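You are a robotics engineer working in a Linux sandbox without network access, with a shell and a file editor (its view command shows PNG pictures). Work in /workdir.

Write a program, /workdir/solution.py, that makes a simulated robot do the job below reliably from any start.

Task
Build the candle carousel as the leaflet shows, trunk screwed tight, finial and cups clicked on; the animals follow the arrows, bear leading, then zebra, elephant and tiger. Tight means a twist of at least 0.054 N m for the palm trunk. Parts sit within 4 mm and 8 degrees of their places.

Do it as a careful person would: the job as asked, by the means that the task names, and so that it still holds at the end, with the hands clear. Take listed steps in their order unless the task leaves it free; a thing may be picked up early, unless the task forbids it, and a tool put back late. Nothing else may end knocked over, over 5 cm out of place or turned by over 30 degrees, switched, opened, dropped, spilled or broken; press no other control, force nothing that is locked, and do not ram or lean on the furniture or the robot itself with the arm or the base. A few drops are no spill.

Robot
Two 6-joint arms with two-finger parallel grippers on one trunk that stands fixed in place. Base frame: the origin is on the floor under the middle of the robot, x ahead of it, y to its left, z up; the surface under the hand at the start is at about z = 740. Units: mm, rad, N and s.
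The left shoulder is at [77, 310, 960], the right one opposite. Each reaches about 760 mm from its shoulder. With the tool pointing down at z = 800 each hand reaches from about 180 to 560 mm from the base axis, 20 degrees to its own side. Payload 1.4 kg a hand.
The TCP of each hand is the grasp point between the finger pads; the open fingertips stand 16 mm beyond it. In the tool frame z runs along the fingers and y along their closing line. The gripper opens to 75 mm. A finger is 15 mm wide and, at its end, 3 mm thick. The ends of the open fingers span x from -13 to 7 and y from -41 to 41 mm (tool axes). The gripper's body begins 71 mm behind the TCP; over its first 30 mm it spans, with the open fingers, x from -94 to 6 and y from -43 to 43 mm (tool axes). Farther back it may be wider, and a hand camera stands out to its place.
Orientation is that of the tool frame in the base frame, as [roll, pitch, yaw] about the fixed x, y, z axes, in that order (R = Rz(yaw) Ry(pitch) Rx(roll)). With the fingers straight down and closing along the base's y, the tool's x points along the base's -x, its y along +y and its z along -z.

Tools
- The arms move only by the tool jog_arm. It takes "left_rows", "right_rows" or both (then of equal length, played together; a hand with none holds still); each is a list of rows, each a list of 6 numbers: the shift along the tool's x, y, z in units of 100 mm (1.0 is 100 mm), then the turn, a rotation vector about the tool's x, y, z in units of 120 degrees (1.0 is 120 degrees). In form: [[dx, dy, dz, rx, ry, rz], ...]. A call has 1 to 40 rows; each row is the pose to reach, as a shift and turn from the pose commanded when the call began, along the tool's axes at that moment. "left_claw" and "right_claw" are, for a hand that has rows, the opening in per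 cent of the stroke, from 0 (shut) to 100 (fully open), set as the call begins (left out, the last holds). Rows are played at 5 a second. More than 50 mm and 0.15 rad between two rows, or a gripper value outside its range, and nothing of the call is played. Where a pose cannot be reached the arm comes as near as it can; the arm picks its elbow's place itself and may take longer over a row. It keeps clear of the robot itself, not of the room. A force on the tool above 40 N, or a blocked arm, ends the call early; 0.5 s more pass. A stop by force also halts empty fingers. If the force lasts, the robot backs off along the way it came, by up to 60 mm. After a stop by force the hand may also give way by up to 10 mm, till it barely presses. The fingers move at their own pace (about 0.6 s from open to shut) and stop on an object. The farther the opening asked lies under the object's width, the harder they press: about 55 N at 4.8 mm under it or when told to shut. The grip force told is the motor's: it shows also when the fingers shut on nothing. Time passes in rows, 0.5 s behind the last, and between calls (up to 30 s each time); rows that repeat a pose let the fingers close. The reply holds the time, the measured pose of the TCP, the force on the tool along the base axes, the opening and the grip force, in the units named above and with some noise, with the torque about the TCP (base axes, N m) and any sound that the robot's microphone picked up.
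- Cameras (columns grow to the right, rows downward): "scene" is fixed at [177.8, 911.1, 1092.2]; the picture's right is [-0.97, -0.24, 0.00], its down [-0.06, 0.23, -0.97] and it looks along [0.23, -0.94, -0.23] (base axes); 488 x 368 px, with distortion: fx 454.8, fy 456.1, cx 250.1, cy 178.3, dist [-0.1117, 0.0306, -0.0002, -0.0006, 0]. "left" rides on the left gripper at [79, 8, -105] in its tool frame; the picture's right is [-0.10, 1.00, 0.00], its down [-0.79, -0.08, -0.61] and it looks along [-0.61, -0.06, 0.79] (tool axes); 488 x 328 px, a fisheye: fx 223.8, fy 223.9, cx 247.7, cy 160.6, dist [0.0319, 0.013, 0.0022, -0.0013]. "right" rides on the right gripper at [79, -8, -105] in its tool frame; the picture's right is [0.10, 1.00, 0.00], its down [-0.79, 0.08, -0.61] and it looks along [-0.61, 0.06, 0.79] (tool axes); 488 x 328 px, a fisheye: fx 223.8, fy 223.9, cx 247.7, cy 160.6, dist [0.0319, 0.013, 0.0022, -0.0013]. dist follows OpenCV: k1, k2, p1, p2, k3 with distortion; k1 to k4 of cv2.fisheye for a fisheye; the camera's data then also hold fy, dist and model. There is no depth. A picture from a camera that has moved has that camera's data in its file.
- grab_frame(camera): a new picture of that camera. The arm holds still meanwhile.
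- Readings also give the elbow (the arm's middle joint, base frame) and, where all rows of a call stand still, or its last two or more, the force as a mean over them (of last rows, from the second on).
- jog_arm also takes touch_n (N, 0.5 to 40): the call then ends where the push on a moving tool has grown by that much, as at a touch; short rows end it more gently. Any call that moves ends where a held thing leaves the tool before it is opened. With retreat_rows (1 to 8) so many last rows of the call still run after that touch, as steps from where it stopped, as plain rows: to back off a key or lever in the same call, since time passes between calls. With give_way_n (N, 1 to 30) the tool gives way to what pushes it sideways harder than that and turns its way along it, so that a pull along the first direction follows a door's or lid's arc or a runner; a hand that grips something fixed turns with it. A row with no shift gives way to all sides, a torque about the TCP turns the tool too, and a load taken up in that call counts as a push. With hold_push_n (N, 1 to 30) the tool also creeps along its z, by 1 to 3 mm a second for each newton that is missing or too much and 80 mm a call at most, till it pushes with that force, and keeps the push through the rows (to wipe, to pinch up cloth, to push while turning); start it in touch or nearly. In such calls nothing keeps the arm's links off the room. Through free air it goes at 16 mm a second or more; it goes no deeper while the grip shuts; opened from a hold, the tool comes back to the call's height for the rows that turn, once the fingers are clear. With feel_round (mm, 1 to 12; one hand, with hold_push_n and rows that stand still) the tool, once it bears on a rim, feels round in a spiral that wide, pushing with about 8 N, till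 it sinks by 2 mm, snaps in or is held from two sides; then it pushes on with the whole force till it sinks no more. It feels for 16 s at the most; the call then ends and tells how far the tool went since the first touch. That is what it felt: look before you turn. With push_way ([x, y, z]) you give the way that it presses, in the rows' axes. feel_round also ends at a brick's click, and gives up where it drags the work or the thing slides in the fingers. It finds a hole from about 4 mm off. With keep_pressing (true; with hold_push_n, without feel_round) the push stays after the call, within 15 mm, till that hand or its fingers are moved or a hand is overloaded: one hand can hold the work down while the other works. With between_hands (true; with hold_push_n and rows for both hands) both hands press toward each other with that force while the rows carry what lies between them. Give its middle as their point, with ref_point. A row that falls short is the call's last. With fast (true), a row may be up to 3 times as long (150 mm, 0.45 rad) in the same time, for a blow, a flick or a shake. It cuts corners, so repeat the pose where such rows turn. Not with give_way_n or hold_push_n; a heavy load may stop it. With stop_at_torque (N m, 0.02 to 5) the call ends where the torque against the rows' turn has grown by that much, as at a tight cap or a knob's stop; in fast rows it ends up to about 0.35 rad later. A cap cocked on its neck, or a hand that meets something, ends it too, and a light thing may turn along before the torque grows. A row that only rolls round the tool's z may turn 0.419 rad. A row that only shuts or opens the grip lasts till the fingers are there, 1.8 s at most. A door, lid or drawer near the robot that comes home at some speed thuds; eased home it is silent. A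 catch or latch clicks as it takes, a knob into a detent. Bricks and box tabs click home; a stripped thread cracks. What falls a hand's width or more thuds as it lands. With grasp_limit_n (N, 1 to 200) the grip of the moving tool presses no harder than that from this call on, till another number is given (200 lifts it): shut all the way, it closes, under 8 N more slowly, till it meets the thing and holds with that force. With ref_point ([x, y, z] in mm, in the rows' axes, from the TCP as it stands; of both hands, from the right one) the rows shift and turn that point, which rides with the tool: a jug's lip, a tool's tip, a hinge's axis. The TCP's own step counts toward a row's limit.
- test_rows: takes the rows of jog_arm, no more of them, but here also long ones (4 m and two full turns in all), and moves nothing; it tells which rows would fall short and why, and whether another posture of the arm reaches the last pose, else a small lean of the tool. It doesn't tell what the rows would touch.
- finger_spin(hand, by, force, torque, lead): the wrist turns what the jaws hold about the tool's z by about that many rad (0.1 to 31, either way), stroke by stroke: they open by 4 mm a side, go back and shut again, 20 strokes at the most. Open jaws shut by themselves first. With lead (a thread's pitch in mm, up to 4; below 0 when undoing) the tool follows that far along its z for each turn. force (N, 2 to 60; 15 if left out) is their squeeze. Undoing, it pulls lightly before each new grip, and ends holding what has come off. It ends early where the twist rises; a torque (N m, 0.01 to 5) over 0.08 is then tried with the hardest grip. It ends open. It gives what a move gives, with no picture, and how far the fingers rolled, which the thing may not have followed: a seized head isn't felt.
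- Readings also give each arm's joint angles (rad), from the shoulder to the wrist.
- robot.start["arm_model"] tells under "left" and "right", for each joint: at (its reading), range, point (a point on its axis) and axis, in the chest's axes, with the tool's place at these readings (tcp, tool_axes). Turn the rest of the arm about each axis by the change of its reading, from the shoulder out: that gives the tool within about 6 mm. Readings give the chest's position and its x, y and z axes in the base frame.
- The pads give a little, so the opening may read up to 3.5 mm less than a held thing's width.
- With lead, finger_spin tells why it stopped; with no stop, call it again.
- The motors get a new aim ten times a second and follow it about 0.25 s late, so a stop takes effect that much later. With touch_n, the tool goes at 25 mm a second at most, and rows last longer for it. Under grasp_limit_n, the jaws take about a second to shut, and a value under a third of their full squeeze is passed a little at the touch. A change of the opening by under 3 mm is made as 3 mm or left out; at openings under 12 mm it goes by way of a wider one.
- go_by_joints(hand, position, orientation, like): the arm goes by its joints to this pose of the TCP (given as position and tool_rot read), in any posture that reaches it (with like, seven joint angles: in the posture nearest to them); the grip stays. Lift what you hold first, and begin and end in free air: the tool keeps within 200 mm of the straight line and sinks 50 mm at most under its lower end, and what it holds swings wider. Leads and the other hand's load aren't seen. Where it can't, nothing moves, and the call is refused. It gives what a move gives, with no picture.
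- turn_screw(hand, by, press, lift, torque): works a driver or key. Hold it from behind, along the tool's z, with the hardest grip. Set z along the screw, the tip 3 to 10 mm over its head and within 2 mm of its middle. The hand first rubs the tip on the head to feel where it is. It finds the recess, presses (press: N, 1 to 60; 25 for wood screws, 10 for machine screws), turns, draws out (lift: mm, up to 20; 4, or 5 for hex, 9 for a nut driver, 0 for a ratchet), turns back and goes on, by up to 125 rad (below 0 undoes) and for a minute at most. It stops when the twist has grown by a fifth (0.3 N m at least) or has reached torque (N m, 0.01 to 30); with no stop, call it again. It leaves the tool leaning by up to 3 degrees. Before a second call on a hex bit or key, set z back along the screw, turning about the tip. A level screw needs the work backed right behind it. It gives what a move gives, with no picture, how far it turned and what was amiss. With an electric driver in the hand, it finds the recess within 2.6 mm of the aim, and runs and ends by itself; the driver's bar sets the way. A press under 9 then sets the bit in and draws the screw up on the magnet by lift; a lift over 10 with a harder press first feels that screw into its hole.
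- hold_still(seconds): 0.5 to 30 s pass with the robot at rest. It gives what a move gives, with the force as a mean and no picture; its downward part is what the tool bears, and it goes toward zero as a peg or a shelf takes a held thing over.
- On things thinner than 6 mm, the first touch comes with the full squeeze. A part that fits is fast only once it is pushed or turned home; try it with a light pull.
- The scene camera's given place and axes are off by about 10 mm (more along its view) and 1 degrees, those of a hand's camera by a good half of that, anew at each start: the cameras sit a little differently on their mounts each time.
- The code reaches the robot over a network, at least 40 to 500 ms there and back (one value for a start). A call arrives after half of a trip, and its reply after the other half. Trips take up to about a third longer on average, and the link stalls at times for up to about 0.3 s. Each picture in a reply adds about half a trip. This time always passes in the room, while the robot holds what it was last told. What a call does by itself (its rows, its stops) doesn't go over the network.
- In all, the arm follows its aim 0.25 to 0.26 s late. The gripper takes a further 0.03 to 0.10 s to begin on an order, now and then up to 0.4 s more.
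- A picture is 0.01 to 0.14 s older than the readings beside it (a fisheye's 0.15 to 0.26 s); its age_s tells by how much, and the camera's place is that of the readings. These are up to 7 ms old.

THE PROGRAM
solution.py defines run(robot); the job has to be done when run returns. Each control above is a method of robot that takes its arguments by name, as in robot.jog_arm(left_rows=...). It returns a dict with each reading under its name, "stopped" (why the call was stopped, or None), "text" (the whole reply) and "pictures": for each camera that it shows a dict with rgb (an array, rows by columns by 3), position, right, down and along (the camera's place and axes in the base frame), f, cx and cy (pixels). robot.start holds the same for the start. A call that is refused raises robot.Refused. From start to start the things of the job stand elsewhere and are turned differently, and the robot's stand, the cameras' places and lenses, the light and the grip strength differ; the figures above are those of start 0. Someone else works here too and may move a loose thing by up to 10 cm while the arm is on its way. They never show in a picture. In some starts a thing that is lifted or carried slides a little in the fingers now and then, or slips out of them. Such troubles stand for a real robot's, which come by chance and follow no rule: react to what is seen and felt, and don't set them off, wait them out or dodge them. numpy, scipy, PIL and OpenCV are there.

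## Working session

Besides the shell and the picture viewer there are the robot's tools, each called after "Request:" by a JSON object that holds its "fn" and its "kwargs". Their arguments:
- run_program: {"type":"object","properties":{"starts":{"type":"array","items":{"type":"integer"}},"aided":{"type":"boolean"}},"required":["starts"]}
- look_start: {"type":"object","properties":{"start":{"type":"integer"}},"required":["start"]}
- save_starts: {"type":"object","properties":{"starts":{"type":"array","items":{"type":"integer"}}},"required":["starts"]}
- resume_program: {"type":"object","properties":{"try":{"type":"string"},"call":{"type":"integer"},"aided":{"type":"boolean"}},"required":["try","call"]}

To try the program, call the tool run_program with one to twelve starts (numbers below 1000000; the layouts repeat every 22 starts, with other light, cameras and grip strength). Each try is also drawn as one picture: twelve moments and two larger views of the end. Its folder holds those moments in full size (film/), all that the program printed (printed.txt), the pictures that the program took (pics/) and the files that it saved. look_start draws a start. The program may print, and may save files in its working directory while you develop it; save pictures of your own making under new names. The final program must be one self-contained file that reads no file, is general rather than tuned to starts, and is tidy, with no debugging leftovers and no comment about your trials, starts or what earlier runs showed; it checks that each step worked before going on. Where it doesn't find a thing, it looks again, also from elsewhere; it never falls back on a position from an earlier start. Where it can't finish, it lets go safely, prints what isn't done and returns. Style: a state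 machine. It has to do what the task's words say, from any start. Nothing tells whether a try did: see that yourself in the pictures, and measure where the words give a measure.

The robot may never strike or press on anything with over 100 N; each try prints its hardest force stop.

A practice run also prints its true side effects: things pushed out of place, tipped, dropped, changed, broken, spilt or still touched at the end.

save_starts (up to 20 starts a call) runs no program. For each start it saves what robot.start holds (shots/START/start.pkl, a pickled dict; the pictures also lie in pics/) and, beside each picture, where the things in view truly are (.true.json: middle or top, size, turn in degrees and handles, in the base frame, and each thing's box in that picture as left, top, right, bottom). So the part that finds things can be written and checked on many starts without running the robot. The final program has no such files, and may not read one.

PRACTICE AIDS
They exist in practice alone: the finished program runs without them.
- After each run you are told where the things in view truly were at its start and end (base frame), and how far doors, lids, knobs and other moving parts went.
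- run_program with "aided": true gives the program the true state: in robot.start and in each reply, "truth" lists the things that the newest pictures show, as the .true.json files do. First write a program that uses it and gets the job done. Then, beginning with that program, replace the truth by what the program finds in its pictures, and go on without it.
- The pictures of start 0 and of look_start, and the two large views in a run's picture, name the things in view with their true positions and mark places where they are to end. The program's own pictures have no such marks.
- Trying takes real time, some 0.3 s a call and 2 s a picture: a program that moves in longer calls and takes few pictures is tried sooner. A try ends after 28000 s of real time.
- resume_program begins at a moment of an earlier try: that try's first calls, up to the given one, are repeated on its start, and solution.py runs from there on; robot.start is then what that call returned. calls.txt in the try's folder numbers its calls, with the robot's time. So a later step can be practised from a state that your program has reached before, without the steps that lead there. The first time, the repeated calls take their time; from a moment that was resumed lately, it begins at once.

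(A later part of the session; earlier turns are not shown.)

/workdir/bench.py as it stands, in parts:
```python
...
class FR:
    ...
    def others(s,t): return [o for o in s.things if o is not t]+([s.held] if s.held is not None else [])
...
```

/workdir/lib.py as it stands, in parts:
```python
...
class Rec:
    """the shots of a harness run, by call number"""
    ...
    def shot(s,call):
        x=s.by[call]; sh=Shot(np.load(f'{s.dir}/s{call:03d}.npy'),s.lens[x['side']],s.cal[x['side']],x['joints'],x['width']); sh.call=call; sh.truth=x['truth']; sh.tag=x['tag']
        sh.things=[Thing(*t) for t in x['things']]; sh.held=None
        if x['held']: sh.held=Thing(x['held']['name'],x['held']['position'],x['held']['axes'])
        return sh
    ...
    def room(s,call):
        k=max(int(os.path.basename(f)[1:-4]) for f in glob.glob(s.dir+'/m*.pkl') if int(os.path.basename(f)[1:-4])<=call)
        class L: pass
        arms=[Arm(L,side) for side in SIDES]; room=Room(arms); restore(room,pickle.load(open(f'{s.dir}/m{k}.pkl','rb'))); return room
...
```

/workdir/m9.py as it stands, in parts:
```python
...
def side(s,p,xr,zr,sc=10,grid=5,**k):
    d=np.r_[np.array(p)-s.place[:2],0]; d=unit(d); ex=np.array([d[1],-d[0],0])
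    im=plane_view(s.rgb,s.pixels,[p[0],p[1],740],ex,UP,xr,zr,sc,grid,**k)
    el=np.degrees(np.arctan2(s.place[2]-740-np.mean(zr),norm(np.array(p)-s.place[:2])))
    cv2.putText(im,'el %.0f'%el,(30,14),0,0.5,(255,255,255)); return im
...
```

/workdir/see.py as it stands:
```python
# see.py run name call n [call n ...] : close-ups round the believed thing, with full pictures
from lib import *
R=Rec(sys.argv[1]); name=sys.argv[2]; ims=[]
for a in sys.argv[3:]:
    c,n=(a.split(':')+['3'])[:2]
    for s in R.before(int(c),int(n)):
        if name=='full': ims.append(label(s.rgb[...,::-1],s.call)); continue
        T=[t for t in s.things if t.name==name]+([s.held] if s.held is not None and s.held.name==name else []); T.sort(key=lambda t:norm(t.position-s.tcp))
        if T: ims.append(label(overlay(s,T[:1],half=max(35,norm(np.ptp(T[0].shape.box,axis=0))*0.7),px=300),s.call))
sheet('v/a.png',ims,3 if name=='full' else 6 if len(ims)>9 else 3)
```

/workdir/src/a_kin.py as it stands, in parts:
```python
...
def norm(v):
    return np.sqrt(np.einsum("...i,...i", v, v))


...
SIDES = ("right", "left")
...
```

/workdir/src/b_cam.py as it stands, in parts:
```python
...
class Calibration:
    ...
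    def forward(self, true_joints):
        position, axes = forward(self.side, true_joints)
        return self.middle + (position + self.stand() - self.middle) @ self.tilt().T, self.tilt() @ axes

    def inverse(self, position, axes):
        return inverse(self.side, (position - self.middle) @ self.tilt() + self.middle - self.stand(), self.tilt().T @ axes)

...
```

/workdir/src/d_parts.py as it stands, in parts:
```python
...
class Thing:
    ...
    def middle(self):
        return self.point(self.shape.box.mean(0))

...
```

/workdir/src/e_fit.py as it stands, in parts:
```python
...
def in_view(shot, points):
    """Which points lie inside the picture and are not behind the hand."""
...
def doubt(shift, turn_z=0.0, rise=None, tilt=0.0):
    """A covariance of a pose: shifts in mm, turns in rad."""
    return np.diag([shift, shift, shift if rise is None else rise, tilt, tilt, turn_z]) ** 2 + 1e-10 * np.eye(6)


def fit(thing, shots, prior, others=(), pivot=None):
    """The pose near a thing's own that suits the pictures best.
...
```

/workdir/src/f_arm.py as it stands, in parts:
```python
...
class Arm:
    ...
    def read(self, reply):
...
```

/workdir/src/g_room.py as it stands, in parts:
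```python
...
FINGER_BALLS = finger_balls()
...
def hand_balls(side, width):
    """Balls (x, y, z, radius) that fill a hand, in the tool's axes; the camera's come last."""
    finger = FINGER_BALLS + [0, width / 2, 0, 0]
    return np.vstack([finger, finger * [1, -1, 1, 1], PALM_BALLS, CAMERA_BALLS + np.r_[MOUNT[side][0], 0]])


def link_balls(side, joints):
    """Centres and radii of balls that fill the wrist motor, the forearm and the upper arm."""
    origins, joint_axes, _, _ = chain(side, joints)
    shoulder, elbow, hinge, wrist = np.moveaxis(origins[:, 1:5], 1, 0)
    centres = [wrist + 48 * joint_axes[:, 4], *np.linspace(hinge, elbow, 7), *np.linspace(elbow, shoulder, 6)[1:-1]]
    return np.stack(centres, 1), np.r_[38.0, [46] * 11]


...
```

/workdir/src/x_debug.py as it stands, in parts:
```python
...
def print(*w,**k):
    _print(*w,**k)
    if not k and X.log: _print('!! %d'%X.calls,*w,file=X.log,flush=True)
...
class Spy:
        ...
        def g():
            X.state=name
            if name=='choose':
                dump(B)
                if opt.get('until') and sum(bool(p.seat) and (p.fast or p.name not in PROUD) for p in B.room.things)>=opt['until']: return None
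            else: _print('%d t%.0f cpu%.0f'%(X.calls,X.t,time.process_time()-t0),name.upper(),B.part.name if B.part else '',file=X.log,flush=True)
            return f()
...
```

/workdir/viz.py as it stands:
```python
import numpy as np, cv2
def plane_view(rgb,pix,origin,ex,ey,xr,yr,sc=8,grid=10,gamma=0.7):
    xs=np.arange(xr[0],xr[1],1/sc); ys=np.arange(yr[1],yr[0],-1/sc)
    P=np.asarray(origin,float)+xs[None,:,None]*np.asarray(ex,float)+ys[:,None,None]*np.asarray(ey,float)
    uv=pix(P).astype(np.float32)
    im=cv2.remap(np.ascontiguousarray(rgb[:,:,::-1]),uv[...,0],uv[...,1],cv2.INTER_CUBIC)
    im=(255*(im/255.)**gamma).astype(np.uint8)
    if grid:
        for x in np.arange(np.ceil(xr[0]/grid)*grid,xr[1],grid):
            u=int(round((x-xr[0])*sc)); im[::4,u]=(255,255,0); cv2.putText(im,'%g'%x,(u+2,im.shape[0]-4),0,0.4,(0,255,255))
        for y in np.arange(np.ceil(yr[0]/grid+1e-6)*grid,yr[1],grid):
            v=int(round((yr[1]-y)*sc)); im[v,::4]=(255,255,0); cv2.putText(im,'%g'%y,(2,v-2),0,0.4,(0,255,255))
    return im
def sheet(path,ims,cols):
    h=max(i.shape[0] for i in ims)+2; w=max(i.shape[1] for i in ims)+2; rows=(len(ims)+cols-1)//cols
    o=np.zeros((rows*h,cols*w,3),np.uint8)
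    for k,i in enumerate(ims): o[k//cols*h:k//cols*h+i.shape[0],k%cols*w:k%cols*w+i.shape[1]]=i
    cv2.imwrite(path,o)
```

```bash
cd /workdir; cat > body6.py <<'E'
from body2 import *
def hull(side):
    pts=[]
    for t in np.linspace(0,1,6):
        z,a,b,w=np.array([12,-8,3,38])*(1-t)+np.array([-61,-72,3,60])*t
        pts+=[(x,s*w,z,2) for x in (a,b) for s in (-1,1)]
    pts+=[(x,y,-55,2) for x in (-87,-55) for y in (-59,-30,0,30,59)]+[(-104,y,-80,2) for y in (-34,0,34)]
    return np.vstack([pts,hand_balls(side,0)[2*len(FINGER_BALLS):]])
def allb(side,q):
    H=hull(side); tcp,tool=forward(side,q); L,lr=link_balls(side,q)
    return np.concatenate([tcp[:,None]+H[:,:3]@tool.mT,L],1),np.r_[H[:,3],lr]
P={s:allb(s,parked[i][None]) for i,s in enumerate(SIDES)}
for s,o in zip(SIDES,SIDES[::-1]):
    m=side==s; c,r=allb(s,Q[m]); d=(norm(c[:,:,None]-P[o][0][0])-r[:,None]-P[o][1]).reshape(m.sum(),-1); g=d.min(1)
    print(s,'free',np.sort(g[Y[m]==0])[:12].round(),'coll',np.sort(g[Y[m]==2]).round())
    print([(divmod(int(k),len(r))) for k in d.argmin(1)[Y[m]==2][np.argsort(g[Y[m]==2])]],len(r))
E
python3 body6.py; grep -n -B8 -A6 "robot's body" runs/053_start88/log.txt | cut -c1-220 | head -40
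```

```text
right free [-10.  -6.   1.   1.   1.   4.   7.   8.  10.  11.  15.  17.] coll [-27. -22. -16. -14.  -8.  -7.  -3.   4.   6.   7.  18.  26.]
[(17, 84), (13, 84), (73, 82), (73, 84), (28, 84), (23, 84), (73, 82), (23, 84), (28, 84), (33, 84), (73, 83), (34, 84)] 85
left free [-8. -6.  0.  2.  2.  3.  3.  4.  4.  4.  5.  5.] coll [-32. -25. -25. -21. -20. -10.  -7.  -6.  -6.  -4.  -2.   0.   4.   4.   4.   8.  10.  12.  14.  15.  16.  19.]
[(22, 84), (22, 84), (73, 1), (73, 3), (73, 3), (73, 23), (73, 1), (73, 3), (73, 15), (73, 7), (24, 84), (73, 19), (73, 19), (73, 33), (73, 19), (73, 23), (73, 11), (73, 83), (73, 7), (73, 23), (73, 15), (73, 33)] 85
71-  181 peck bear -23/44 [0. 0. 0.] [0.1 0.1 2.6] to [ 0.  -1.1 -7.6] [-0.6  0.4  0. ] |T [475.0, -166.0, 797.0] 1 [ 468.2 -163.5  795.9] IN
72-183 t312 cpu43 VERIFY bear
73-  189 sight turntable [ 482.3 -129.6  774.9] moved [ 0.1 -0.3  0.9] [ 0.  -0.   1.6] 0.78 563.90
74-  189 on seat bear [-0.2 -0.3  0.7] [-0.4  1.  -1.7] 0.70 evidence 321.49
75-189 t318 cpu43 PLAN zebra
76-  189 plan zebra [270.7 190.8 740.2] 4.99 start 4.37 right 180/0 [ 0.  0. 31.] -> [ 448.8 -116.5  778. ]
77-191 t324 cpu43 PICK zebra
78-  198 sight zebra [270.9 189.8 740.9] moved [ 0.2 -1.1  0.7] [ 0.   0.  -0.5] 0.73 322.39
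79:  200 CALL jog_arm None None ["right hand out of reach, approached as far as the arm can: row 2 (row 2: the arm would meet the robot's body; short by 11.0 mm and 0.0 rad)"]
80-!! 200 pick: the right hand fell short
81-200 t339 cpu44 RECOVER zebra
82-201 t340 cpu44 PLAN zebra
83-  201 plan zebra [270.9 189.8 740.9] 7.50 start 0.17 left 0/0 [ 0.  0. 27.] -> ('rest', array([330., -15., 740.]))
84-203 t348 cpu44 PICK zebra
85-  210 sight zebra [272.  191.  741.2] moved [1.1 1.2 0.3] [ 0.  -0.  -0.2] 0.67 368.02
```

```bash
cd /workdir; head -34 runs/054_start44/printed.txt | cut -c1-230; head -34 runs/054_start46/printed.txt | cut -c1-230
```

```text
right 30 t2.9 [ 0.8 -1.5  0.7] [ 0.4 -0.1  1.9] [ 0.4 -0.1  1.9] [ 0.4 -0.1  1.9] [ 0.4 -0.1  1.9] aim-q [ 2.  9. -7.  8. -1. -2.]
      settle [-1.8 -0.   0.2] [-0.4  0.1 -2.4] [0.6 0.6 3.2] down [-0.5  1.1 -4.8]
right 12 t3.2 [-0.   1.7 -0.4] [-0.   1.7 -0.4] [-0.   1.7 -0.4] [0.4 1.8 0.2] [0.4 1.8 0.2] aim-q [  2.   6. -10.  10.  -8.  -3.]
      settle [ 0.  -0.3  0.4] [ 1.  -0.3  0.8] [ 0.  -0.9 -1.7] down [-1.7 -0.4 -4.2]
right 8 t3.5 [-2.4  0.8 -2. ] [-2.4  0.8 -2. ] [-2.   0.8 -1.4] [-2.   0.8 -1.4] [-2.   0.8 -1.4] aim-q [  1.  17. -36.  19.  -2.   2.]
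      settle [1.2 0.8 4.9] [0.9 0.5 2.1] [-4.  -0.7 -3.2] down [ 2.2 -1.6  1.3]
right 5 t3.4 [-1.8  0.4 -5.5] [-0.   0.6 -1.9] [-0.2  0.6 -3. ] [ 0.2  0.6 -2.4] [ 0.2  0.6 -2.4] aim-q [  1.  10. -20.  13.  -5.  -2.]
      settle [ 0.7 -0.4 -1.3] [ 1.2 -0.7  8.4] [ 2.1  1.4 -2.1] down [2.3 0.7 3.5]
right 3 t3.6 [ 5.7  0.6 15.3] [3.3 0.3 4.7] [3.3 0.3 4.7] [3.5 0.3 5. ] [3.5 0.3 5. ] aim-q [ 1. -1. 10.  1. -2. -5.]
      settle [-1.7  0.6 -1.9] [-1.3  0.2 -2.5] [-1.6  0.3 -2.3] down [-0.5 -0.6 -0.6]
right 2 t3.8 [ 0.4 -0.9 -1.7] [-1.2 -1.1 -4.3] [-1.2 -1.1 -4.3] [-1.2 -1.1 -4.3] [-1.2 -1.1 -4.3] aim-q [  3.  23. -49.  28.  -4.  -7.]
      settle [-2.  -0.1 -5.5] [5.9 1.  5.7] [ -7.2  -1.2 -14.6] down [2.  0.6 1. ]
right 5 t3.7 [16.5  2.7 11.3] [  3.5   1.2 -10.8] [  3.5   1.2 -10.8] [  3.9   1.2 -10.3] [  3.9   1.2 -10.3] aim-q [  2. -15. -10.  41.  -4.   0.]
      settle [-3.7 -0.3  2. ] [12.   1.7 -9.1] [ 3.4 -0.5 -0.9] down [-0.6 -0.8  2. ]
right 3 t3.7 [ 3.5  0.6 -2.8] [6.  1.1 0.3] [6.  1.1 0.3] [ 5.6  1.1 -0.2] [ 5.6  1.1 -0.2] aim-q [  3.   9. -13.  67.  -6.  -2.]
      settle [14.9  1.7 -6.1] [24.7  3.9 15.6] [18.2  3.1 -1.4] down [-1.7 -0.  -3.7]
left 30 t3.1 [-0.9 -0.2  1.7] [-0.9 -0.2  1.7] [-0.9 -0.2  1.7] [-0.9 -0.2  1.7] [-0.9 -0.2  1.7] aim-q [ -2.  14. -16.  11.   3.   0.]
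      settle [ 0.1 -0.6  1.8] [ 1.7 -1.1  0.5] [-3.6  1.1 -3.9] down [-1.5  0.  -0.5]
left 12 t3.3 [-0.4 -1.1 -1.4] [-0.4 -1.1 -1.4] [-0.  -1.2 -0.8] [-0.  -1.2 -0.8] [-0.  -1.2 -0.8] aim-q [  1.  19. -33.  24.   0.  -1.]
      settle [ 0.4 -0.8  1.1] [ 0.4 -0.3  0.3] [-0.6 -0.1  0.9] down [-0.4  0.3 -0.8]
left 8 t3.4 [ 0.2  0.5 -0.4] [ 0.2  0.5 -0.4] [-0.1 -0.6 -0.4] [-0.1 -0.6 -0.4] [ 0.1 -0.7 -0.1] aim-q [  0.  16. -24.  16.   3.   4.]
      settle [ 0.2 -0.3 -0.5] [1.3 0.6 2.2] [ 0.1  0.8 -1.3] down [-0.8  0.4  0.3]
left 5 t3.7 [-0.1 -1.   0. ] [-0.3 -1.  -0.4] [-0.3 -1.  -0.4] [-0.3 -1.  -0.4] [-0.3 -1.  -0.4] aim-q [-1.  7. -6.  4.  3. -2.]
      settle [-0.6  0.5 -1.8] [-0.6  0.1 -1. ] [-0.6  0.1 -1. ] down [ 0.3 -0.1 -1.4]
left 3 t3.9 [-0.4  1.1  2.1] [-0.6  1.1  1.2] [-0.6  1.1  1.2] [-0.6  1.1  1.2] [-0.8 -0.   1.2] aim-q [ -0.  22. -33.  16.  -0.   3.]
      settle [ 5.4 -0.9 -1.3] [-4.5  1.3 -1.2] [-2.7  0.8 -0.2] down [ 1.7 -0.7  1.7]
left 2 t3.8 [-0.8  0.1 -0.1] [-0.9  0.2 -0.6] [-0.9  0.2 -0.6] [-0.9  0.2 -0.6] [-0.9  0.2 -0.6] aim-q [ -2.  27. -49.  29.   4.   4.]
      settle [-1.1  0.2 -1.2] [ 2.8 -0.3  2.5] [-0.4  0.4  2.4] down [-3.   1.1 -5.1]
left 5 t3.7 [ 1.4 -0.7  0.4] [ 1.4 -0.7  0.4] [ 1.4 -0.7  0.4] [ 1.4 -0.7  0.4] [ 1.4 -0.7  0.4] aim-q [-3.  8. -5.  2.  6.  2.]
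      settle [ 0.1 -0.3 -0.8] [ 0.1 -0.3 -0.8] [ 0.1  0.  -0.8] down [-0.9  0.4 -3. ]
left 3 t3.7 [ 1.5  0.1 -0.6] [ 1.5  0.1 -0.6] [ 1.5  0.1 -0.7] [ 1.5  0.1 -0.7] [ 1.5  0.4 -0.6] aim-q [-3. -4. 16. -8.  3.  3.]
      settle [-0.1 -0.6 -2.8] [0.6 0.1 1. ] [-0.1  0.3 -1.4] down [-1.4  0.3 -1.1]
every row is in reach
every row is in reach
right 30 t3.0 [0.  0.5 1.3] [-0.5  0.4  1.2] [-0.5  0.4  1.2] [-0.5  0.4  1.2] [-0.5  0.4  1.2] aim-q [  2.  14. -19.  15.  -5.  -3.]
      settle [-0.5  0.4  1.2] [-0.5  0.4 -0.8] [ 0.3  0.1 -1.5] down [-0.6 -0.4 -1.7]
right 12 t3.4 [1.  0.7 0.4] [1.1 0.6 0.3] [1.1 0.6 0.3] [1.1 0.6 0.3] [1.  0.7 0.4] aim-q [ 1.  1.  5.  2. -4. -3.]
      settle [ 0.4 -0.8 -1.4] [-2.4 -0.7 -0.7] [ 0.4 -0.3  2.7] down [-1.1 -1.  -3.4]
right 8 t3.5 [ 0.9 -0.   0.1] [ 1.  -0.   0.7] [ 0.9 -0.   0.1] [ 0.5 -0.1  0.1] [ 0.9 -0.   0.6] aim-q [  2.  19. -31.  23.  -4.  -0.]
      settle [ 0.7 -0.1 -0.1] [0.5 0.8 0.9] [0.1 0.2 0.7] down [-0.6 -0.3 -3.9]
right 5 t3.6 [ 0.5 -0.7  0.4] [ 0.5 -0.7  0.4] [ 0.5 -0.7  0.4] [ 0.5 -0.7  0.4] [ 0.9 -0.7  0.9] aim-q [ 3. -3. 16. -6. -4. -7.]
      settle [-0.6  0.5 -0.2] [-0.7 -0.2  0.1] [-0.4 -0.4 -0.7] down [-1.   0.3  0.5]
right 3 t3.6 [0.4 0.4 0.3] [0.8 0.5 0.9] [0.8 0.5 0.9] [0.8 0.5 0.9] [0.8 0.5 0.9] aim-q [  2.  19. -29.  22.  -4.  -2.]
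      settle [0.8 0.5 0.9] [-0.2  0.6 -0.9] [-0.1  0.5 -1.5] down [-1.6  0.3 -0.5]
right 2 t3.8 [-0.7 -0.1 -0.3] [-0.8 -0.1 -1.3] [-0.8 -0.1 -1.3] [-0.8 -0.1 -1.3] [-0.8 -0.1 -1.3] aim-q [  2.  18. -33.  22.  -3.   0.]
      settle [-0.8 -0.1 -1.3] [-0.8 -0.1 -1.3] [-1.5 -0.2 -2.8] down [ 0.7 -0.2  0.6]
right 5 t3.9 [-1.6  0.4 -2.4] [-1.6  0.4 -2.4] [-1.6  0.4 -2.4] [-1.6  0.4 -2.4] [-1.6  0.4 -2.4] aim-q [ 2.  5. -8.  8. -8. -6.]
      settle [ 1.3 -0.1  2.7] [-1.9  0.1  0.3] [-0.8  0.1 -6.2] down [-0.5 -0.4 -0.6]
right 3 t3.8 [-1.2  0.3 -1.5] [-0.8  0.3 -1.5] [-0.5  0.4 -1. ] [-0.5  0.4 -1. ] [-0.5  0.4 -1. ] aim-q [  2.  21. -36.  25.  -3.   0.]
      settle [-0.5  0.4 -1. ] [-0.5  0.4 -1. ] [-0.5  0.4 -1. ] down [-1.3  0.2  0.6]
left 30 t3.2 [ 0.2 -0.5  0.7] [ 0.2 -0.5  0.7] [ 0.2 -0.5  0.7] [ 0.2 -0.5  0.7] [ 0.1 -1.   0.7] aim-q [ -1.  12. -17.  17.   4.   5.]
      settle [0.2 0.4 0.8] [ 0.7 -0.6  1.7] [-0.2 -0.4 -0.2] down [-1.3 -0.1 -4.1]
left 12 t3.6 [-0.1  0.1  0.7] [-0.1  0.1  0.7] [-0.2  0.1 -0.3] [-0.2  0.1 -0.3] [-0.2  0.1 -0.3] aim-q [ -1.  11. -18.  15.   1.   3.]
      settle [ 0.1 -0.5  1.5] [-1.6 -0.4 -4.5] [-1.8 -0.3 -2.8] down [-0.5 -0.3 -1.4]
left 8 t3.6 [-0.4 -0.5  0.6] [-0.4 -0.5  0.6] [-0.4 -0.5  0.6] [-0.4 -0.5  0.6] [-0.4 -0.5  0.6] aim-q [ -1.  26. -44.  29.   5.   7.]
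      settle [ 0.4 -0.2  0.6] [ 0.7 -0.2  0.6] [-0.6  1.  -0.4] down [-0.8  1.3 -1.8]
left 5 t3.9 [-0.  -0.4  1.4] [-0.5 -0.3  1.3] [-0.5 -0.3  1.3] [-0.5 -0.3  1.3] [-0.6 -0.2  0.2] aim-q [ -3.  21. -30.  19.  12.   4.]
      settle [-0.   0.4  0.1] [ 0.8  1.1 -1.1] [ 1.4 -1.3  4.9] down [-1.7  0.9 -0.4]
left 3 t3.8 [-0.2  0.5 -4.7] [-1.3  1.1 -6.8] [-1.3  1.1 -6.8] [-1.3  1.1 -6.8] [-1.3  1.1 -6.8] aim-q [-3. -3. -5.  2.  2.  2.]
      settle [ 0.3 -0.9  2.6] [-0.6 -0.3 -1. ] [ 0.4 -0.2  2.8] down [-1.2  0.2 -3.1]
left 2 t4.0 [0.5 0.9 0.9] [ 0.2 -0.1  0.9] [ 0.2 -0.1  0.9] [ 0.2 -0.1  0.9] [ 0.2 -0.1  0.9] aim-q [ -3.  22. -37.  26.   6.   4.]
      settle [ 0.3 -0.1  0.1] [0.5 0.3 0.9] [-0.7 -0.2 -3.3] down [-1.   0.9 -0.9]
left 5 t3.8 [-1.3 -0.5 -0.9] [-1.3 -0.5 -0.9] [-1.3 -0.5 -0.9] [-1.3 -0.2 -0.9] [-1.3 -0.2 -0.9] aim-q [ -1.  30. -54.  36.   0.   0.]
      settle [-3.2 -0.2 -5.2] [ 4.6 -0.3  9.2] [-0.9  0.6 -0.6] down [-2.9  0.7 -4. ]
left 3 t3.7 [-0.3 -0.9  1.1] [-0.8 -0.8  1. ] [-0.8 -0.8  1. ] [-0.8 -0.8  1. ] [-0.8 -0.8  1. ] aim-q [ -1.  34. -63.  37.   4.   3.]
      settle [-2.2  0.3 -2.5] [-2.5  0.8 -1.5] [-3.4  0.9 -7.1] down [-2.2  1.3 -3.6]
every row is in reach
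every row is in reach
```

```bash
cd /workdir; grep -h -A12 " fetch " runs/053_start*/log.txt | grep -E "fetch|gripped|sight|!!|in hand" | cut -c1-250 | head -90
```

```text
  106 fetch tiger [ 703.  -143.   739.9] 11.75 start 6.67 right width 45.00 hold 9.89 -> [345.  30. 740.]
  113 sight tiger [ 701.8 -143.   740. ] moved [-1.2  0.   0.1] [-0.   0.  -1.3] 0.74 459.20
  119 gripped tiger [ 0.2  1.5 -0.6] 39.30 [0.5 0.2 3.4] |T [705.0, -140.0, 760.0] 10 [ 701.8 -143.   757.8] -1/51
  121 in hand 39.30 [ 2.3  3.8 -2.8] [-5.4  0.7  3.4] 0.56 views 0 total [ 2.3  3.8 -2.8] 0.74
  127 in hand 39.30 [-1.6  1.7  2.8] [-0.6  0.8  3.7] 0.65 views 1 total [0.7 5.5 0. ] 1.42
  139 sight turntable [ 646.4 -322.6  739.6] moved [ 0.5  0.4 -0.4] [0.  0.  0.1] 0.82 678.79
  143 gripped turntable [-0.1 -0.1 -1.4] 19.10 [ 0.4 -0.3  0.2] |T [650.0, -322.0, 762.0] 0 [ 646.4 -322.6  761.1] -6/40
  873 fetch cup [742.5  88.  739.9] 14.04 start 7.63 left width 27.00 hold 7.65 -> [ 375. -285.  740.]
  882 sight cup [741.2  89.4 740.1] moved [-1.3  1.4  0.2] [ 0.  0. -0.] 0.54 278.63
!! 882 pick: the cup is not where it was
  892 sight candle [590.9 111.4 748. ] moved [ 0.9  0.7 -0.1] [ 0. -0. -0.] 0.92 155.71
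  892 fetch cup [743.4  88.4 739.6] 14.20 start 7.80 left width 27.00 hold 7.65 -> [ 375. -285.  740.]
  897 sight cup [741.1  88.1 739.8] moved [-2.3 -0.4  0.2] [ 0.  0. -0.] 0.47 194.95
!! 897 pick: the cup is not where it was
  907 sight candle [590.7 111.5 747.9] moved [ 0.7  0.7 -0.1] [ 0.  0. -0.] 0.90 152.37
  907 fetch cup [742.7  88.5 739.7] 14.07 start 7.66 left width 27.00 hold 7.65 -> [ 375. -285.  740.]
  912 sight cup [744.2  87.3 739. ] moved [ 1.5 -1.2 -0.7] [0. 0. 0.] 0.69 186.27
!! 919 pick: the fingers shut to 0 mm on the cup
  920 fetch cup [744.2  87.3 739. ] 20.44 start 12.14 left width 30.00 hold 10.26 -> [ 375. -285.  740.]
  927 sight cup [750.1  89.1 743.9] moved [5.8 1.8 4.9] [13.7  0.4 -0. ] 0.33 174.88
!! 927 pick: the cup is not where it was
  937 sight candle [590.2 111.9 747.8] moved [ 0.2  1.1 -0.2] [-0. -0. -0.] 0.88 151.08
  946 sight cup [522.3 200.7 740.3] moved [-1.   1.4  0.5] [-0.  0. -0.] 0.69 279.05
  691 fetch finial [655.3  94.8 749.1] 11.86 start 5.67 left width 30.00 hold 8.19 -> [349.3  21.4 749. ]
  700 sight finial [653.6  95.2 748.9] moved [-1.7  0.5 -0.2] [ 1.5 -0.1  1.7] 0.73 177.38
  706 gripped finial [ 1.  -0.3  1.4] 25.10 [ 0.7 -0.2  1.5] |T [659.0, 112.0, 750.0] 88 [653.1 108.9 750.4] 1/43
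  708 in hand 25.10 [-0.4  0.2  0.2] [-0.1 -0.2  0.3] 0.32 views 0 total [-0.4  0.2  0.2] -0.22
  715 in hand 25.10 [-1.9  0.1 -0.2] [-0.2 -1.5  0.4] 0.41 views 1 total [-1.9  0.1 -0.2] -1.46
  729 sight finial [351.3  26.3 749.2] moved [0.8 5.7 0.2] [ 0.9 -1.4  3.1] 0.80 212.57
  735 gripped finial [-0.8 -0.5 -0.1] 18.60 [0. 0. 0.] |T [364.0, 34.0, 750.0] 86 [361.4  35.5 750.8] 41/6
  577 fetch finial [ 735.4 -174.2  749. ] 7.98 start 4.05 right width 27.00 hold 2.99 -> [ 493.7 -330.9  749. ]
  582 sight finial [ 733.1 -175.   747.9] moved [-2.3 -0.8 -1.1] [0.1 2.7 4.3] 0.75 113.94
!! 582 pick: no room for the right hand at the finial
  583 fetch finial [ 733.1 -175.   747.9] 9.15 start 5.49 right width 24.00 hold 2.65 -> [ 493.6 -329.9  748.9]
  588 sight finial [ 732.8 -174.9  748.6] moved [-0.3  0.1  0.7] [-0.1 -0.6 -0.9] 0.75 121.56
!! 588 pick: no room for the right hand at the finial
  589 fetch finial [ 732.8 -174.9  748.6] 10.63 start 5.90 right width 27.00 hold 4.33 -> [433.6 194.9 748.9]
  593 sight finial [ 733.6 -175.9  748.7] moved [ 0.8 -0.9  0.1] [ 0.1 -0.2 -0.3] 0.74 126.16
  599 gripped finial [-1.1  0.7 -3.8] 18.80 [ 0.1  0.  -0.7] |T [733.0, -171.0, 750.0] 83 [ 719.9 -175.7  750.3] 40/51
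  601 in hand 18.80 [-6.1 -0.4  8.5] [-2.7 -5.6 -1.5] 0.69 views 0 total [-6.1 -0.4  8.5] -5.64
  607 in hand 18.60 [-0.4  0.4  0.6] [-2.   0.3 -1.1] 0.70 views 1 total [-6.6 -0.   9.1] -5.30
  618 sight finial [428.1 200.9 748.9] moved [-4.5  4.8  0. ] [ 2.6 -1.5 17.8] 0.81 153.56
  622 gripped finial [0.2 0.2 0.5] 18.80 [0.5 0.9 1.4] |T [422.0, 198.0, 750.0] 85 [415.  196.8 750.2] 17/49
  1238 fetch cup [701.6 192.2 739.9] 8.40 start 4.25 left width 21.00 hold 3.91 -> [420. -15. 740.]
  1249 sight cup [701.3 192.  739.2] moved [-0.4 -0.2 -0.7] [ 0.  0. -0.] 0.74 269.61
  1253 gripped cup [ 0.4 -0.4 -0.2] 15.60 [0.3 0.4 0.5] |T [449.0, -118.0, 773.0] 0 [701.3 192.  754.2] -2/60
  1255 in hand 15.60 [-1.5  4.6 -0.9] [-5.7 -4.4  8.8] 0.66 views 0 total [-1.5  4.6 -0.9] -4.44
  1262 in hand 15.60 [ 0.7  1.1 -0.8] [-1.   0.1  1.3] 0.74 views 1 total [-0.8  5.7 -1.6] -4.33
  1276 sight cup [420.2 -14.1 740.2] moved [-1.7  1.7  0.2] [-0.  0. -0.] 0.76 231.30
  1365 fetch cup [ 419.7 -108.5  757.2] 9.92 start 3.71 left width 36.00 hold 6.83 -> [432.8  -8.8 757.5]
  1372 sight cup [ 421.7 -108.2  757. ] moved [ 2.   0.2 -0.2] [-0.2 -0.1  0.5] 0.76 266.14
  1378 gripped cup [ 0.  -0.1  0.2] 32.50 [-0.4  0.  -0.5] |T [449.0, -118.0, 773.0] 0 [ 408.9 -114.6  752.4] -29/37
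  1380 in hand 32.50 [ 0.1 -0.   1.4] [0.2 7.1 1.5] 0.73 views 0 total [ 0.1 -0.   1.4] 7.06
  1386 in hand 32.50 [ 0.3  0.6 -2.3] [-0.5 -5.2 -1.5] 0.72 views 1 total [ 0.5  0.5 -0.9] 1.91
!! 1391 plan: no hand can bring the cup to its place
  628 fetch finial [590.8 -45.9 749. ] 6.09 start 2.43 left width 24.00 hold 2.68 -> [ 316.8 -206.3  749. ]
  637 sight finial [591.4 -45.3 748.6] moved [ 0.6  0.6 -0.4] [-0.2 -1.   1.8] 0.84 134.00
  641 gripped finial [ 0.4 -0.1  0.6] 18.60 [ 0.6 -0.1  0.4] |T [606.0, -50.0, 750.0] 84 [604.7 -48.6 750. ] -34/43
  643 in hand 18.60 [ 0.9  1.7 -0.2] [ 0.9 -4.5  2.9] 0.71 views 0 total [ 0.9  1.7 -0.2] -4.55
  650 in hand 18.60 [ 0.6  0.6 -1.5] [1.  3.8 1.6] 0.69 views 1 total [ 1.5  2.4 -1.7] -0.77
  665 sight finial [ 317.1 -208.8  748.5] moved [ 1.2 -0.8 -0.5] [ -0.8  -3.1 -10.9] 0.85 133.28
  219 fetch elephant [615.1 176.2 740.1] 5.68 start 3.82 left width 15.00 hold 3.17 -> [375. 180. 740.]
  232 sight elephant [619.7 174.6 740. ] moved [ 4.6 -1.6 -0.1] [ 0. -0.  0.] 0.42 317.52
!! 232 pick: the elephant is not where it was
  242 sight trunk [551.1  62.8 748.8] moved [-0.  -0.5  0.3] [0. 0. 0.] 0.69 398.75
  242 sight candle [493.3 111.7 747.6] moved [-0.2  0.1 -0.4] [-0. -0.  0.] 0.88 100.39
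  242 sight cup [724.5 110.8 739.6] moved [ 0.4 -0.1 -0.3] [ 0.  0. -0.] 0.63 257.37
  242 sight cup [648.8  75.3 739.8] moved [-0.2 -0.2 -0.1] [ 0.  0. -0.] 0.52 283.83
  242 fetch elephant [615.2 175.9 740.4] 5.50 start 4.01 left width 15.00 hold 2.62 -> [375. 180. 740.]
  251 sight elephant [620.4 174.4 740.6] moved [ 5.2 -1.4  0.2] [ 0. -0. -1.] 0.45 334.18
!! 251 pick: no room for the left hand at the elephant
  252 fetch elephant [620.4 174.4 740.6] 7.56 start 6.29 left width 15.00 hold 2.23 -> [375. 180. 740.]
  264 sight elephant [624.9 172.1 737.5] moved [ 4.5 -2.3 -3.1] [ 2.   1.1 -2.6] 0.42 310.51
!! 264 pick: no room for the left hand at the elephant
  265 fetch elephant [624.9 172.1 737.5] 8.03 start 5.88 left width 18.00 hold 3.65 -> [ 270. -165.  740.]
  274 sight elephant [622.3 167.2 737.7] moved [-2.6 -4.9  0.2] [0.  0.  2.9] 0.19 323.03
!! 274 pick: the elephant is not where it was
  284 sight trunk [551.5  62.9 749.3] moved [ 0.4 -0.4  0.8] [-0. -0. -0.] 0.82 229.06
  284 sight candle [493.1 112.  747.5] moved [-0.5  0.5 -0.4] [-0. -0.  0.] 0.88 81.44
  284 sight cup [724.5 111.  739.5] moved [ 0.4  0.2 -0.4] [ 0. -0. -0.] 0.59 262.58
  284 sight cup [649.   75.6 739.4] moved [ 0.3  0.3 -0.5] [-0.  0. -0.] 0.56 284.28
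  337 sight rack [447.5  84.2 739.7] moved [ 0.5 -0.4 -0.5] [ 0.  -0.  -0.2] 0.77 517.97
  215 fetch elephant [505.2 138.7 740.3] 3.25 start 2.24 left width 15.00 hold 1.79 -> [255. -60. 740.]
  224 sight elephant [506.  139.4 740.8] moved [0.8 0.7 0.6] [ 0.  -0.  -0.2] 0.64 326.13
  230 gripped elephant [-1.5 -0.4  1.9] 11.20 [-0.1 -0.3  0.1] |T [508.0, 139.0, 761.0] 1 [506.  139.4 761. ] 1/6
  232 in hand 11.20 [-0.   0.1 -0.5] [0.5 0.1 1. ] 0.66 views 0 total [-0.   0.1 -0.5] 0.09
  239 in hand 11.20 [ 0.4 -0.2 -0.8] [0.8 0.7 0.8] 0.61 views 1 total [ 0.4 -0.1 -1.3] 0.82
  253 sight elephant [256.2 -60.3 740.5] moved [0.7 0.4 0.5] [-0.  0.  2.] 0.66 305.57
  258 gripped elephant [ 0.1 -0.4 -0.5] 11.50 [-0.1  0.1 -0.2] |T [256.0, -62.0, 761.0] 0 [256.2 -60.3 760.7] -49/-9
```

```bash
cd /workdir; sed -n '/^  219 fetch/,/^  264 sight/p' runs/053_start96/log.txt | cut -c1-200; sed -n '30,200p' lib.py | grep -n -A32 "class Rec"; sed -n 218,234p runs/053_start96/calls.txt | cut -c1-200
```

```text
  219 fetch elephant [615.1 176.2 740.1] 5.68 start 3.82 left width 15.00 hold 3.17 -> [375. 180. 740.]
221 t364 cpu48 PICK elephant
  226 moving [-2.9 -0.3 -7.2]
  230 moving [-4.8  0.6 -2.5]
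  232 sight elephant [619.7 174.6 740. ] moved [ 4.6 -1.6 -0.1] [ 0. -0.  0.] 0.42 317.52
!! 232 pick: the elephant is not where it was
232 t376 cpu49 RECOVER elephant
233 t378 cpu49 SEARCH 
  242 sight trunk [551.1  62.8 748.8] moved [-0.  -0.5  0.3] [0. 0. 0.] 0.69 398.75
  242 sight candle [493.3 111.7 747.6] moved [-0.2  0.1 -0.4] [-0. -0.  0.] 0.88 100.39
  242 sight cup [724.5 110.8 739.6] moved [ 0.4 -0.1 -0.3] [ 0.  0. -0.] 0.63 257.37
  242 sight cup [648.8  75.3 739.8] moved [-0.2 -0.2 -0.1] [ 0.  0. -0.] 0.52 283.83
  242 found elephant [615.2 175.9 740.4] [-0. -0.  1.] 0.63 0.66
  242 found cup [648.7  75.4 739.9] [ 0. -0.  1.] 0.52 0.71
242 t392 cpu51 PLAN elephant
  242 fetch elephant [615.2 175.9 740.4] 5.50 start 4.01 left width 15.00 hold 2.62 -> [375. 180. 740.]
242 t392 cpu52 PICK elephant
  247 moving [-1.5 -0.2 -2.3]
  251 sight elephant [620.4 174.4 740.6] moved [ 5.2 -1.4  0.2] [ 0. -0. -1.] 0.45 334.18
!! 251 pick: no room for the left hand at the elephant
251 t407 cpu52 RECOVER elephant
252 t409 cpu52 PLAN elephant
  252 fetch elephant [620.4 174.4 740.6] 7.56 start 6.29 left width 15.00 hold 2.23 -> [375. 180. 740.]
252 t409 cpu53 PICK elephant
  254 moving [-2.6  0.8 -2.8]
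  258 moving [ 7.3 -0.1 10.2]
  262 moving [ 2.9 -1.1  4.2]
  264 sight elephant [624.9 172.1 737.5] moved [ 4.5 -2.3 -3.1] [ 2.   1.1 -2.6] 0.42 310.51
67:class Rec:
68-    """the shots of a harness run, by call number"""
69-    def __init__(s,run):
70-        s.dir=glob.glob(f'/workdir/runs/*{run}')[-1] if not run.startswith('0') else f'/workdir/runs/{run}'
71-        s.dir=sorted(glob.glob(f'/workdir/runs/*_start{run}'))[-1] if run.isdigit() else s.dir
72-        s.d,c=pickle.load(open(s.dir+'/shots2.pkl','rb')); s.cal={}; s.lens={}
73-        for side in SIDES:
74-            s.cal[side]=Calibration(side); vars(s.cal[side]).update(c[side])
75-            if os.path.basename(s.dir)<'049': s.cal[side].values[6:9]=s.cal[side].values[6:9]@MOUNT[side][1]
76-            j=json.load(open((sorted(glob.glob(f'{s.dir}/pics/*_{side}.json')))[0])); j['rgb']=np.zeros((328,488,3)); s.lens[side]=Lens(j)
77-        s.by={x['call']:x for x in s.d}
78-    def shot(s,call):
79-        x=s.by[call]; sh=Shot(np.load(f'{s.dir}/s{call:03d}.npy'),s.lens[x['side']],s.cal[x['side']],x['joints'],x['width']); sh.call=call; sh.truth=x['truth']; sh.tag=x['tag']
80-        sh.things=[Thing(*t) for t in x['things']]; sh.held=None
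81-        if x['held']: sh.held=Thing(x['held']['name'],x['held']['position'],x['held']['axes'])
82-        return sh
83-    def before(s,call,n): return [s.shot(c) for c in sorted(c for c in s.by if c<=call)[-n:]]
84-    def room(s,call):
85-        k=max(int(os.path.basename(f)[1:-4]) for f in glob.glob(s.dir+'/m*.pkl') if int(os.path.basename(f)[1:-4])<=call)
86-        class L: pass
87-        arms=[Arm(L,side) for side in SIDES]; room=Room(arms); restore(room,pickle.load(open(f'{s.dir}/m{k}.pkl','rb'))); return room
88-def label(im,t):
89-    im=np.ascontiguousarray(im); cv2.putText(im,str(t),(4,14),0,.5,(0,0,0),3); cv2.putText(im,str(t),(4,14),0,.5,(255,255,255),1); return im
218 358.6 s jog_arm
219 359.0 s grab_frame
220 363.0 s jog_arm
221 363.9 s go_by_joints
222 365.1 s jog_arm
223 368.5 s jog_arm
224 368.7 s grab_frame
225 371.0 s jog_arm
226 371.3 s grab_frame
227 372.7 s hold_still
228 373.0 s grab_frame
229 374.7 s jog_arm
230 374.9 s grab_frame
231 376.3 s hold_still
232 376.6 s grab_frame
233 378.2 s hold_still
234 380.4 s jog_arm
```

```bash
cd /workdir; cat > t1.py <<'E'
from lib import *
R=Rec('053_start96'); room=R.room(219)
for c in sorted(c for c in R.by if 222<=c<=274):
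    s=R.shot(c); o=[]
    for t in room.things:
        if t.name in('rack','base','elephant','cup','candle') and in_view(s,t.middle()[None])[0] and norm(t.middle()-s.place)<260:
            f=fit(t,[s],doubt(4.0),room.others(t))
            if f.match>0.5: o.append('%s%s%.2f'%(t.name[:3],(f.position-t.position).round().astype(int),f.match))
    print(c,s.side[0],s.tag[:4],'reach %.1f'%inverse(s.side,*forward(s.side,s.joints))[1],s.joints.round(2),*o[:4])
E
python3 t1.py; ls runs/053_start96/pics | sed -n 100,104p; python3 - <<'E'
import json,glob
f=sorted(glob.glob('/workdir/runs/053_start96/pics/*left.json'))[30]; print(f,open(f).read()[:900])
E
```

```text
224 l pick reach 40.3 [-0.24  0.94 -0.54 -0.76 -0.27 -0.84] rac[ 2 -1  1]0.76 can[ 1 -3  0]0.92 can[ 1 -3  0]0.94 can[ 0 -3  0]0.94
228 l pick reach 2.3 [-0.13  1.29 -1.14 -0.41 -0.31 -0.95] can[10 -5  2]0.89 ele[9 1 5]0.62
232 l pick reach 12.3 [-0.19  1.17 -0.89 -0.63 -0.29 -0.9 ] can[ 4 -4  0]0.87 can[ 3 -4  0]0.97 ele[4 0 2]0.52
236 l sear reach 48.5 [-0.03  1.07 -0.46 -1.4  -0.51 -0.74] ele[ 1 -1  1]0.60
238 l sear reach 82.2 [-0.29  0.78 -0.19 -1.01 -0.02 -1.42] ele[ 1 -2  1]0.53
240 l sear reach 50.8 [-0.22  0.87 -0.44 -0.88  0.   -0.02] can[ 2 -2 -2]0.92 ele[-1  1  1]0.64
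242 l sear reach 88.5 [-0.34  0.77 -0.14 -1.04  0.48  1.37] can[-1  1 -2]0.83 ele[-2 -2  1]0.74
245 l pick reach 38.5 [-0.2   0.95 -0.55 -0.72 -0.4  -0.94] rac[2 0 1]0.77 can[ 1 -3  0]0.90 can[ 0 -3  0]0.93 can[ 0 -2  0]0.91
249 l pick reach 8.0 [-0.12  1.17 -0.98 -0.47 -0.42 -1.01] can[ 3 -4  0]0.88 ele[3 2 3]0.54
251 l pick reach 5.9 [-0.15  1.26 -1.03 -0.52 -0.41 -0.98] can[ 6 -5  1]0.85 can[ 5 -5  0]0.98 ele[6 1 3]0.51
256 l pick reach 36.0 [-0.22  0.98 -0.58 -0.73 -0.35 -0.81] rac[3 0 1]0.78 can[ 2 -3  0]0.91 can[ 1 -3  1]0.91 can[ 0 -3  0]0.90
260 l pick reach 1.7 [-0.11  1.32 -1.17 -0.45 -0.4  -0.92] can[11 -6  2]0.83 can[ 9 -7  1]0.95 ele[11  1  4]0.58
264 l pick reach 5.7 [-0.16  1.26 -1.03 -0.56 -0.38 -0.87] can[ 8 -5  1]0.86 can[ 6 -6  0]0.98
268 l pick reach 47.5 [-0.13  0.9  -0.47 -0.83 -0.62 -1.03] can[ 1 -4  0]0.86 can[ 0 -3  0]0.95 ele[1 0 1]0.58
272 l pick reach 2.1 [-0.06  1.33 -1.15 -0.49 -0.65 -1.11] can[ 9 -6  0]0.88 ele[11  0  3]0.61
274 l pick reach 17.6 [-0.1   1.16 -0.81 -0.77 -0.63 -1.07]
146_right.png
149_left.json
149_left.png
151_left.json
151_left.png
/workdir/runs/053_start96/pics/276_left.json {"position": [468.4, 221.5, 905.1], "right": [0.3192, 0.9461, 0.0548], "down": [0.4199, -0.193, 0.8868], "along": [0.8496, -0.2601, -0.4589], "f": 223.8, "cx": 247.7, "cy": 160.6, "fy": 223.9, "dist": [0.0319, 0.013, 0.0022, -0.0013], "model": "fisheye", "age_s": 0.245}
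```

```bash
cd /workdir; python3 see.py 053_start96 full 224 228 232 249 260 272; ls runs/053_start96 | head -20; ls runs/053_start96/film
```

```text
calls.txt
film
film.png
log.txt
m103.pkl
m141.pkl
m178.pkl
m219.pkl
m233.pkl
m242.pkl
m252.pkl
m265.pkl
m275.pkl
m284.pkl
m337.pkl
m413.pkl
m465.pkl
m64.pkl
pics
printed.txt
00_0s.png
01_24s.png
02_62s.png
03_86s.png
04_155s.png
05_198s.png
06_277s.png
07_344s.png
08_480s.png
09_597s.png
10_776s.png
11_833s.png
```

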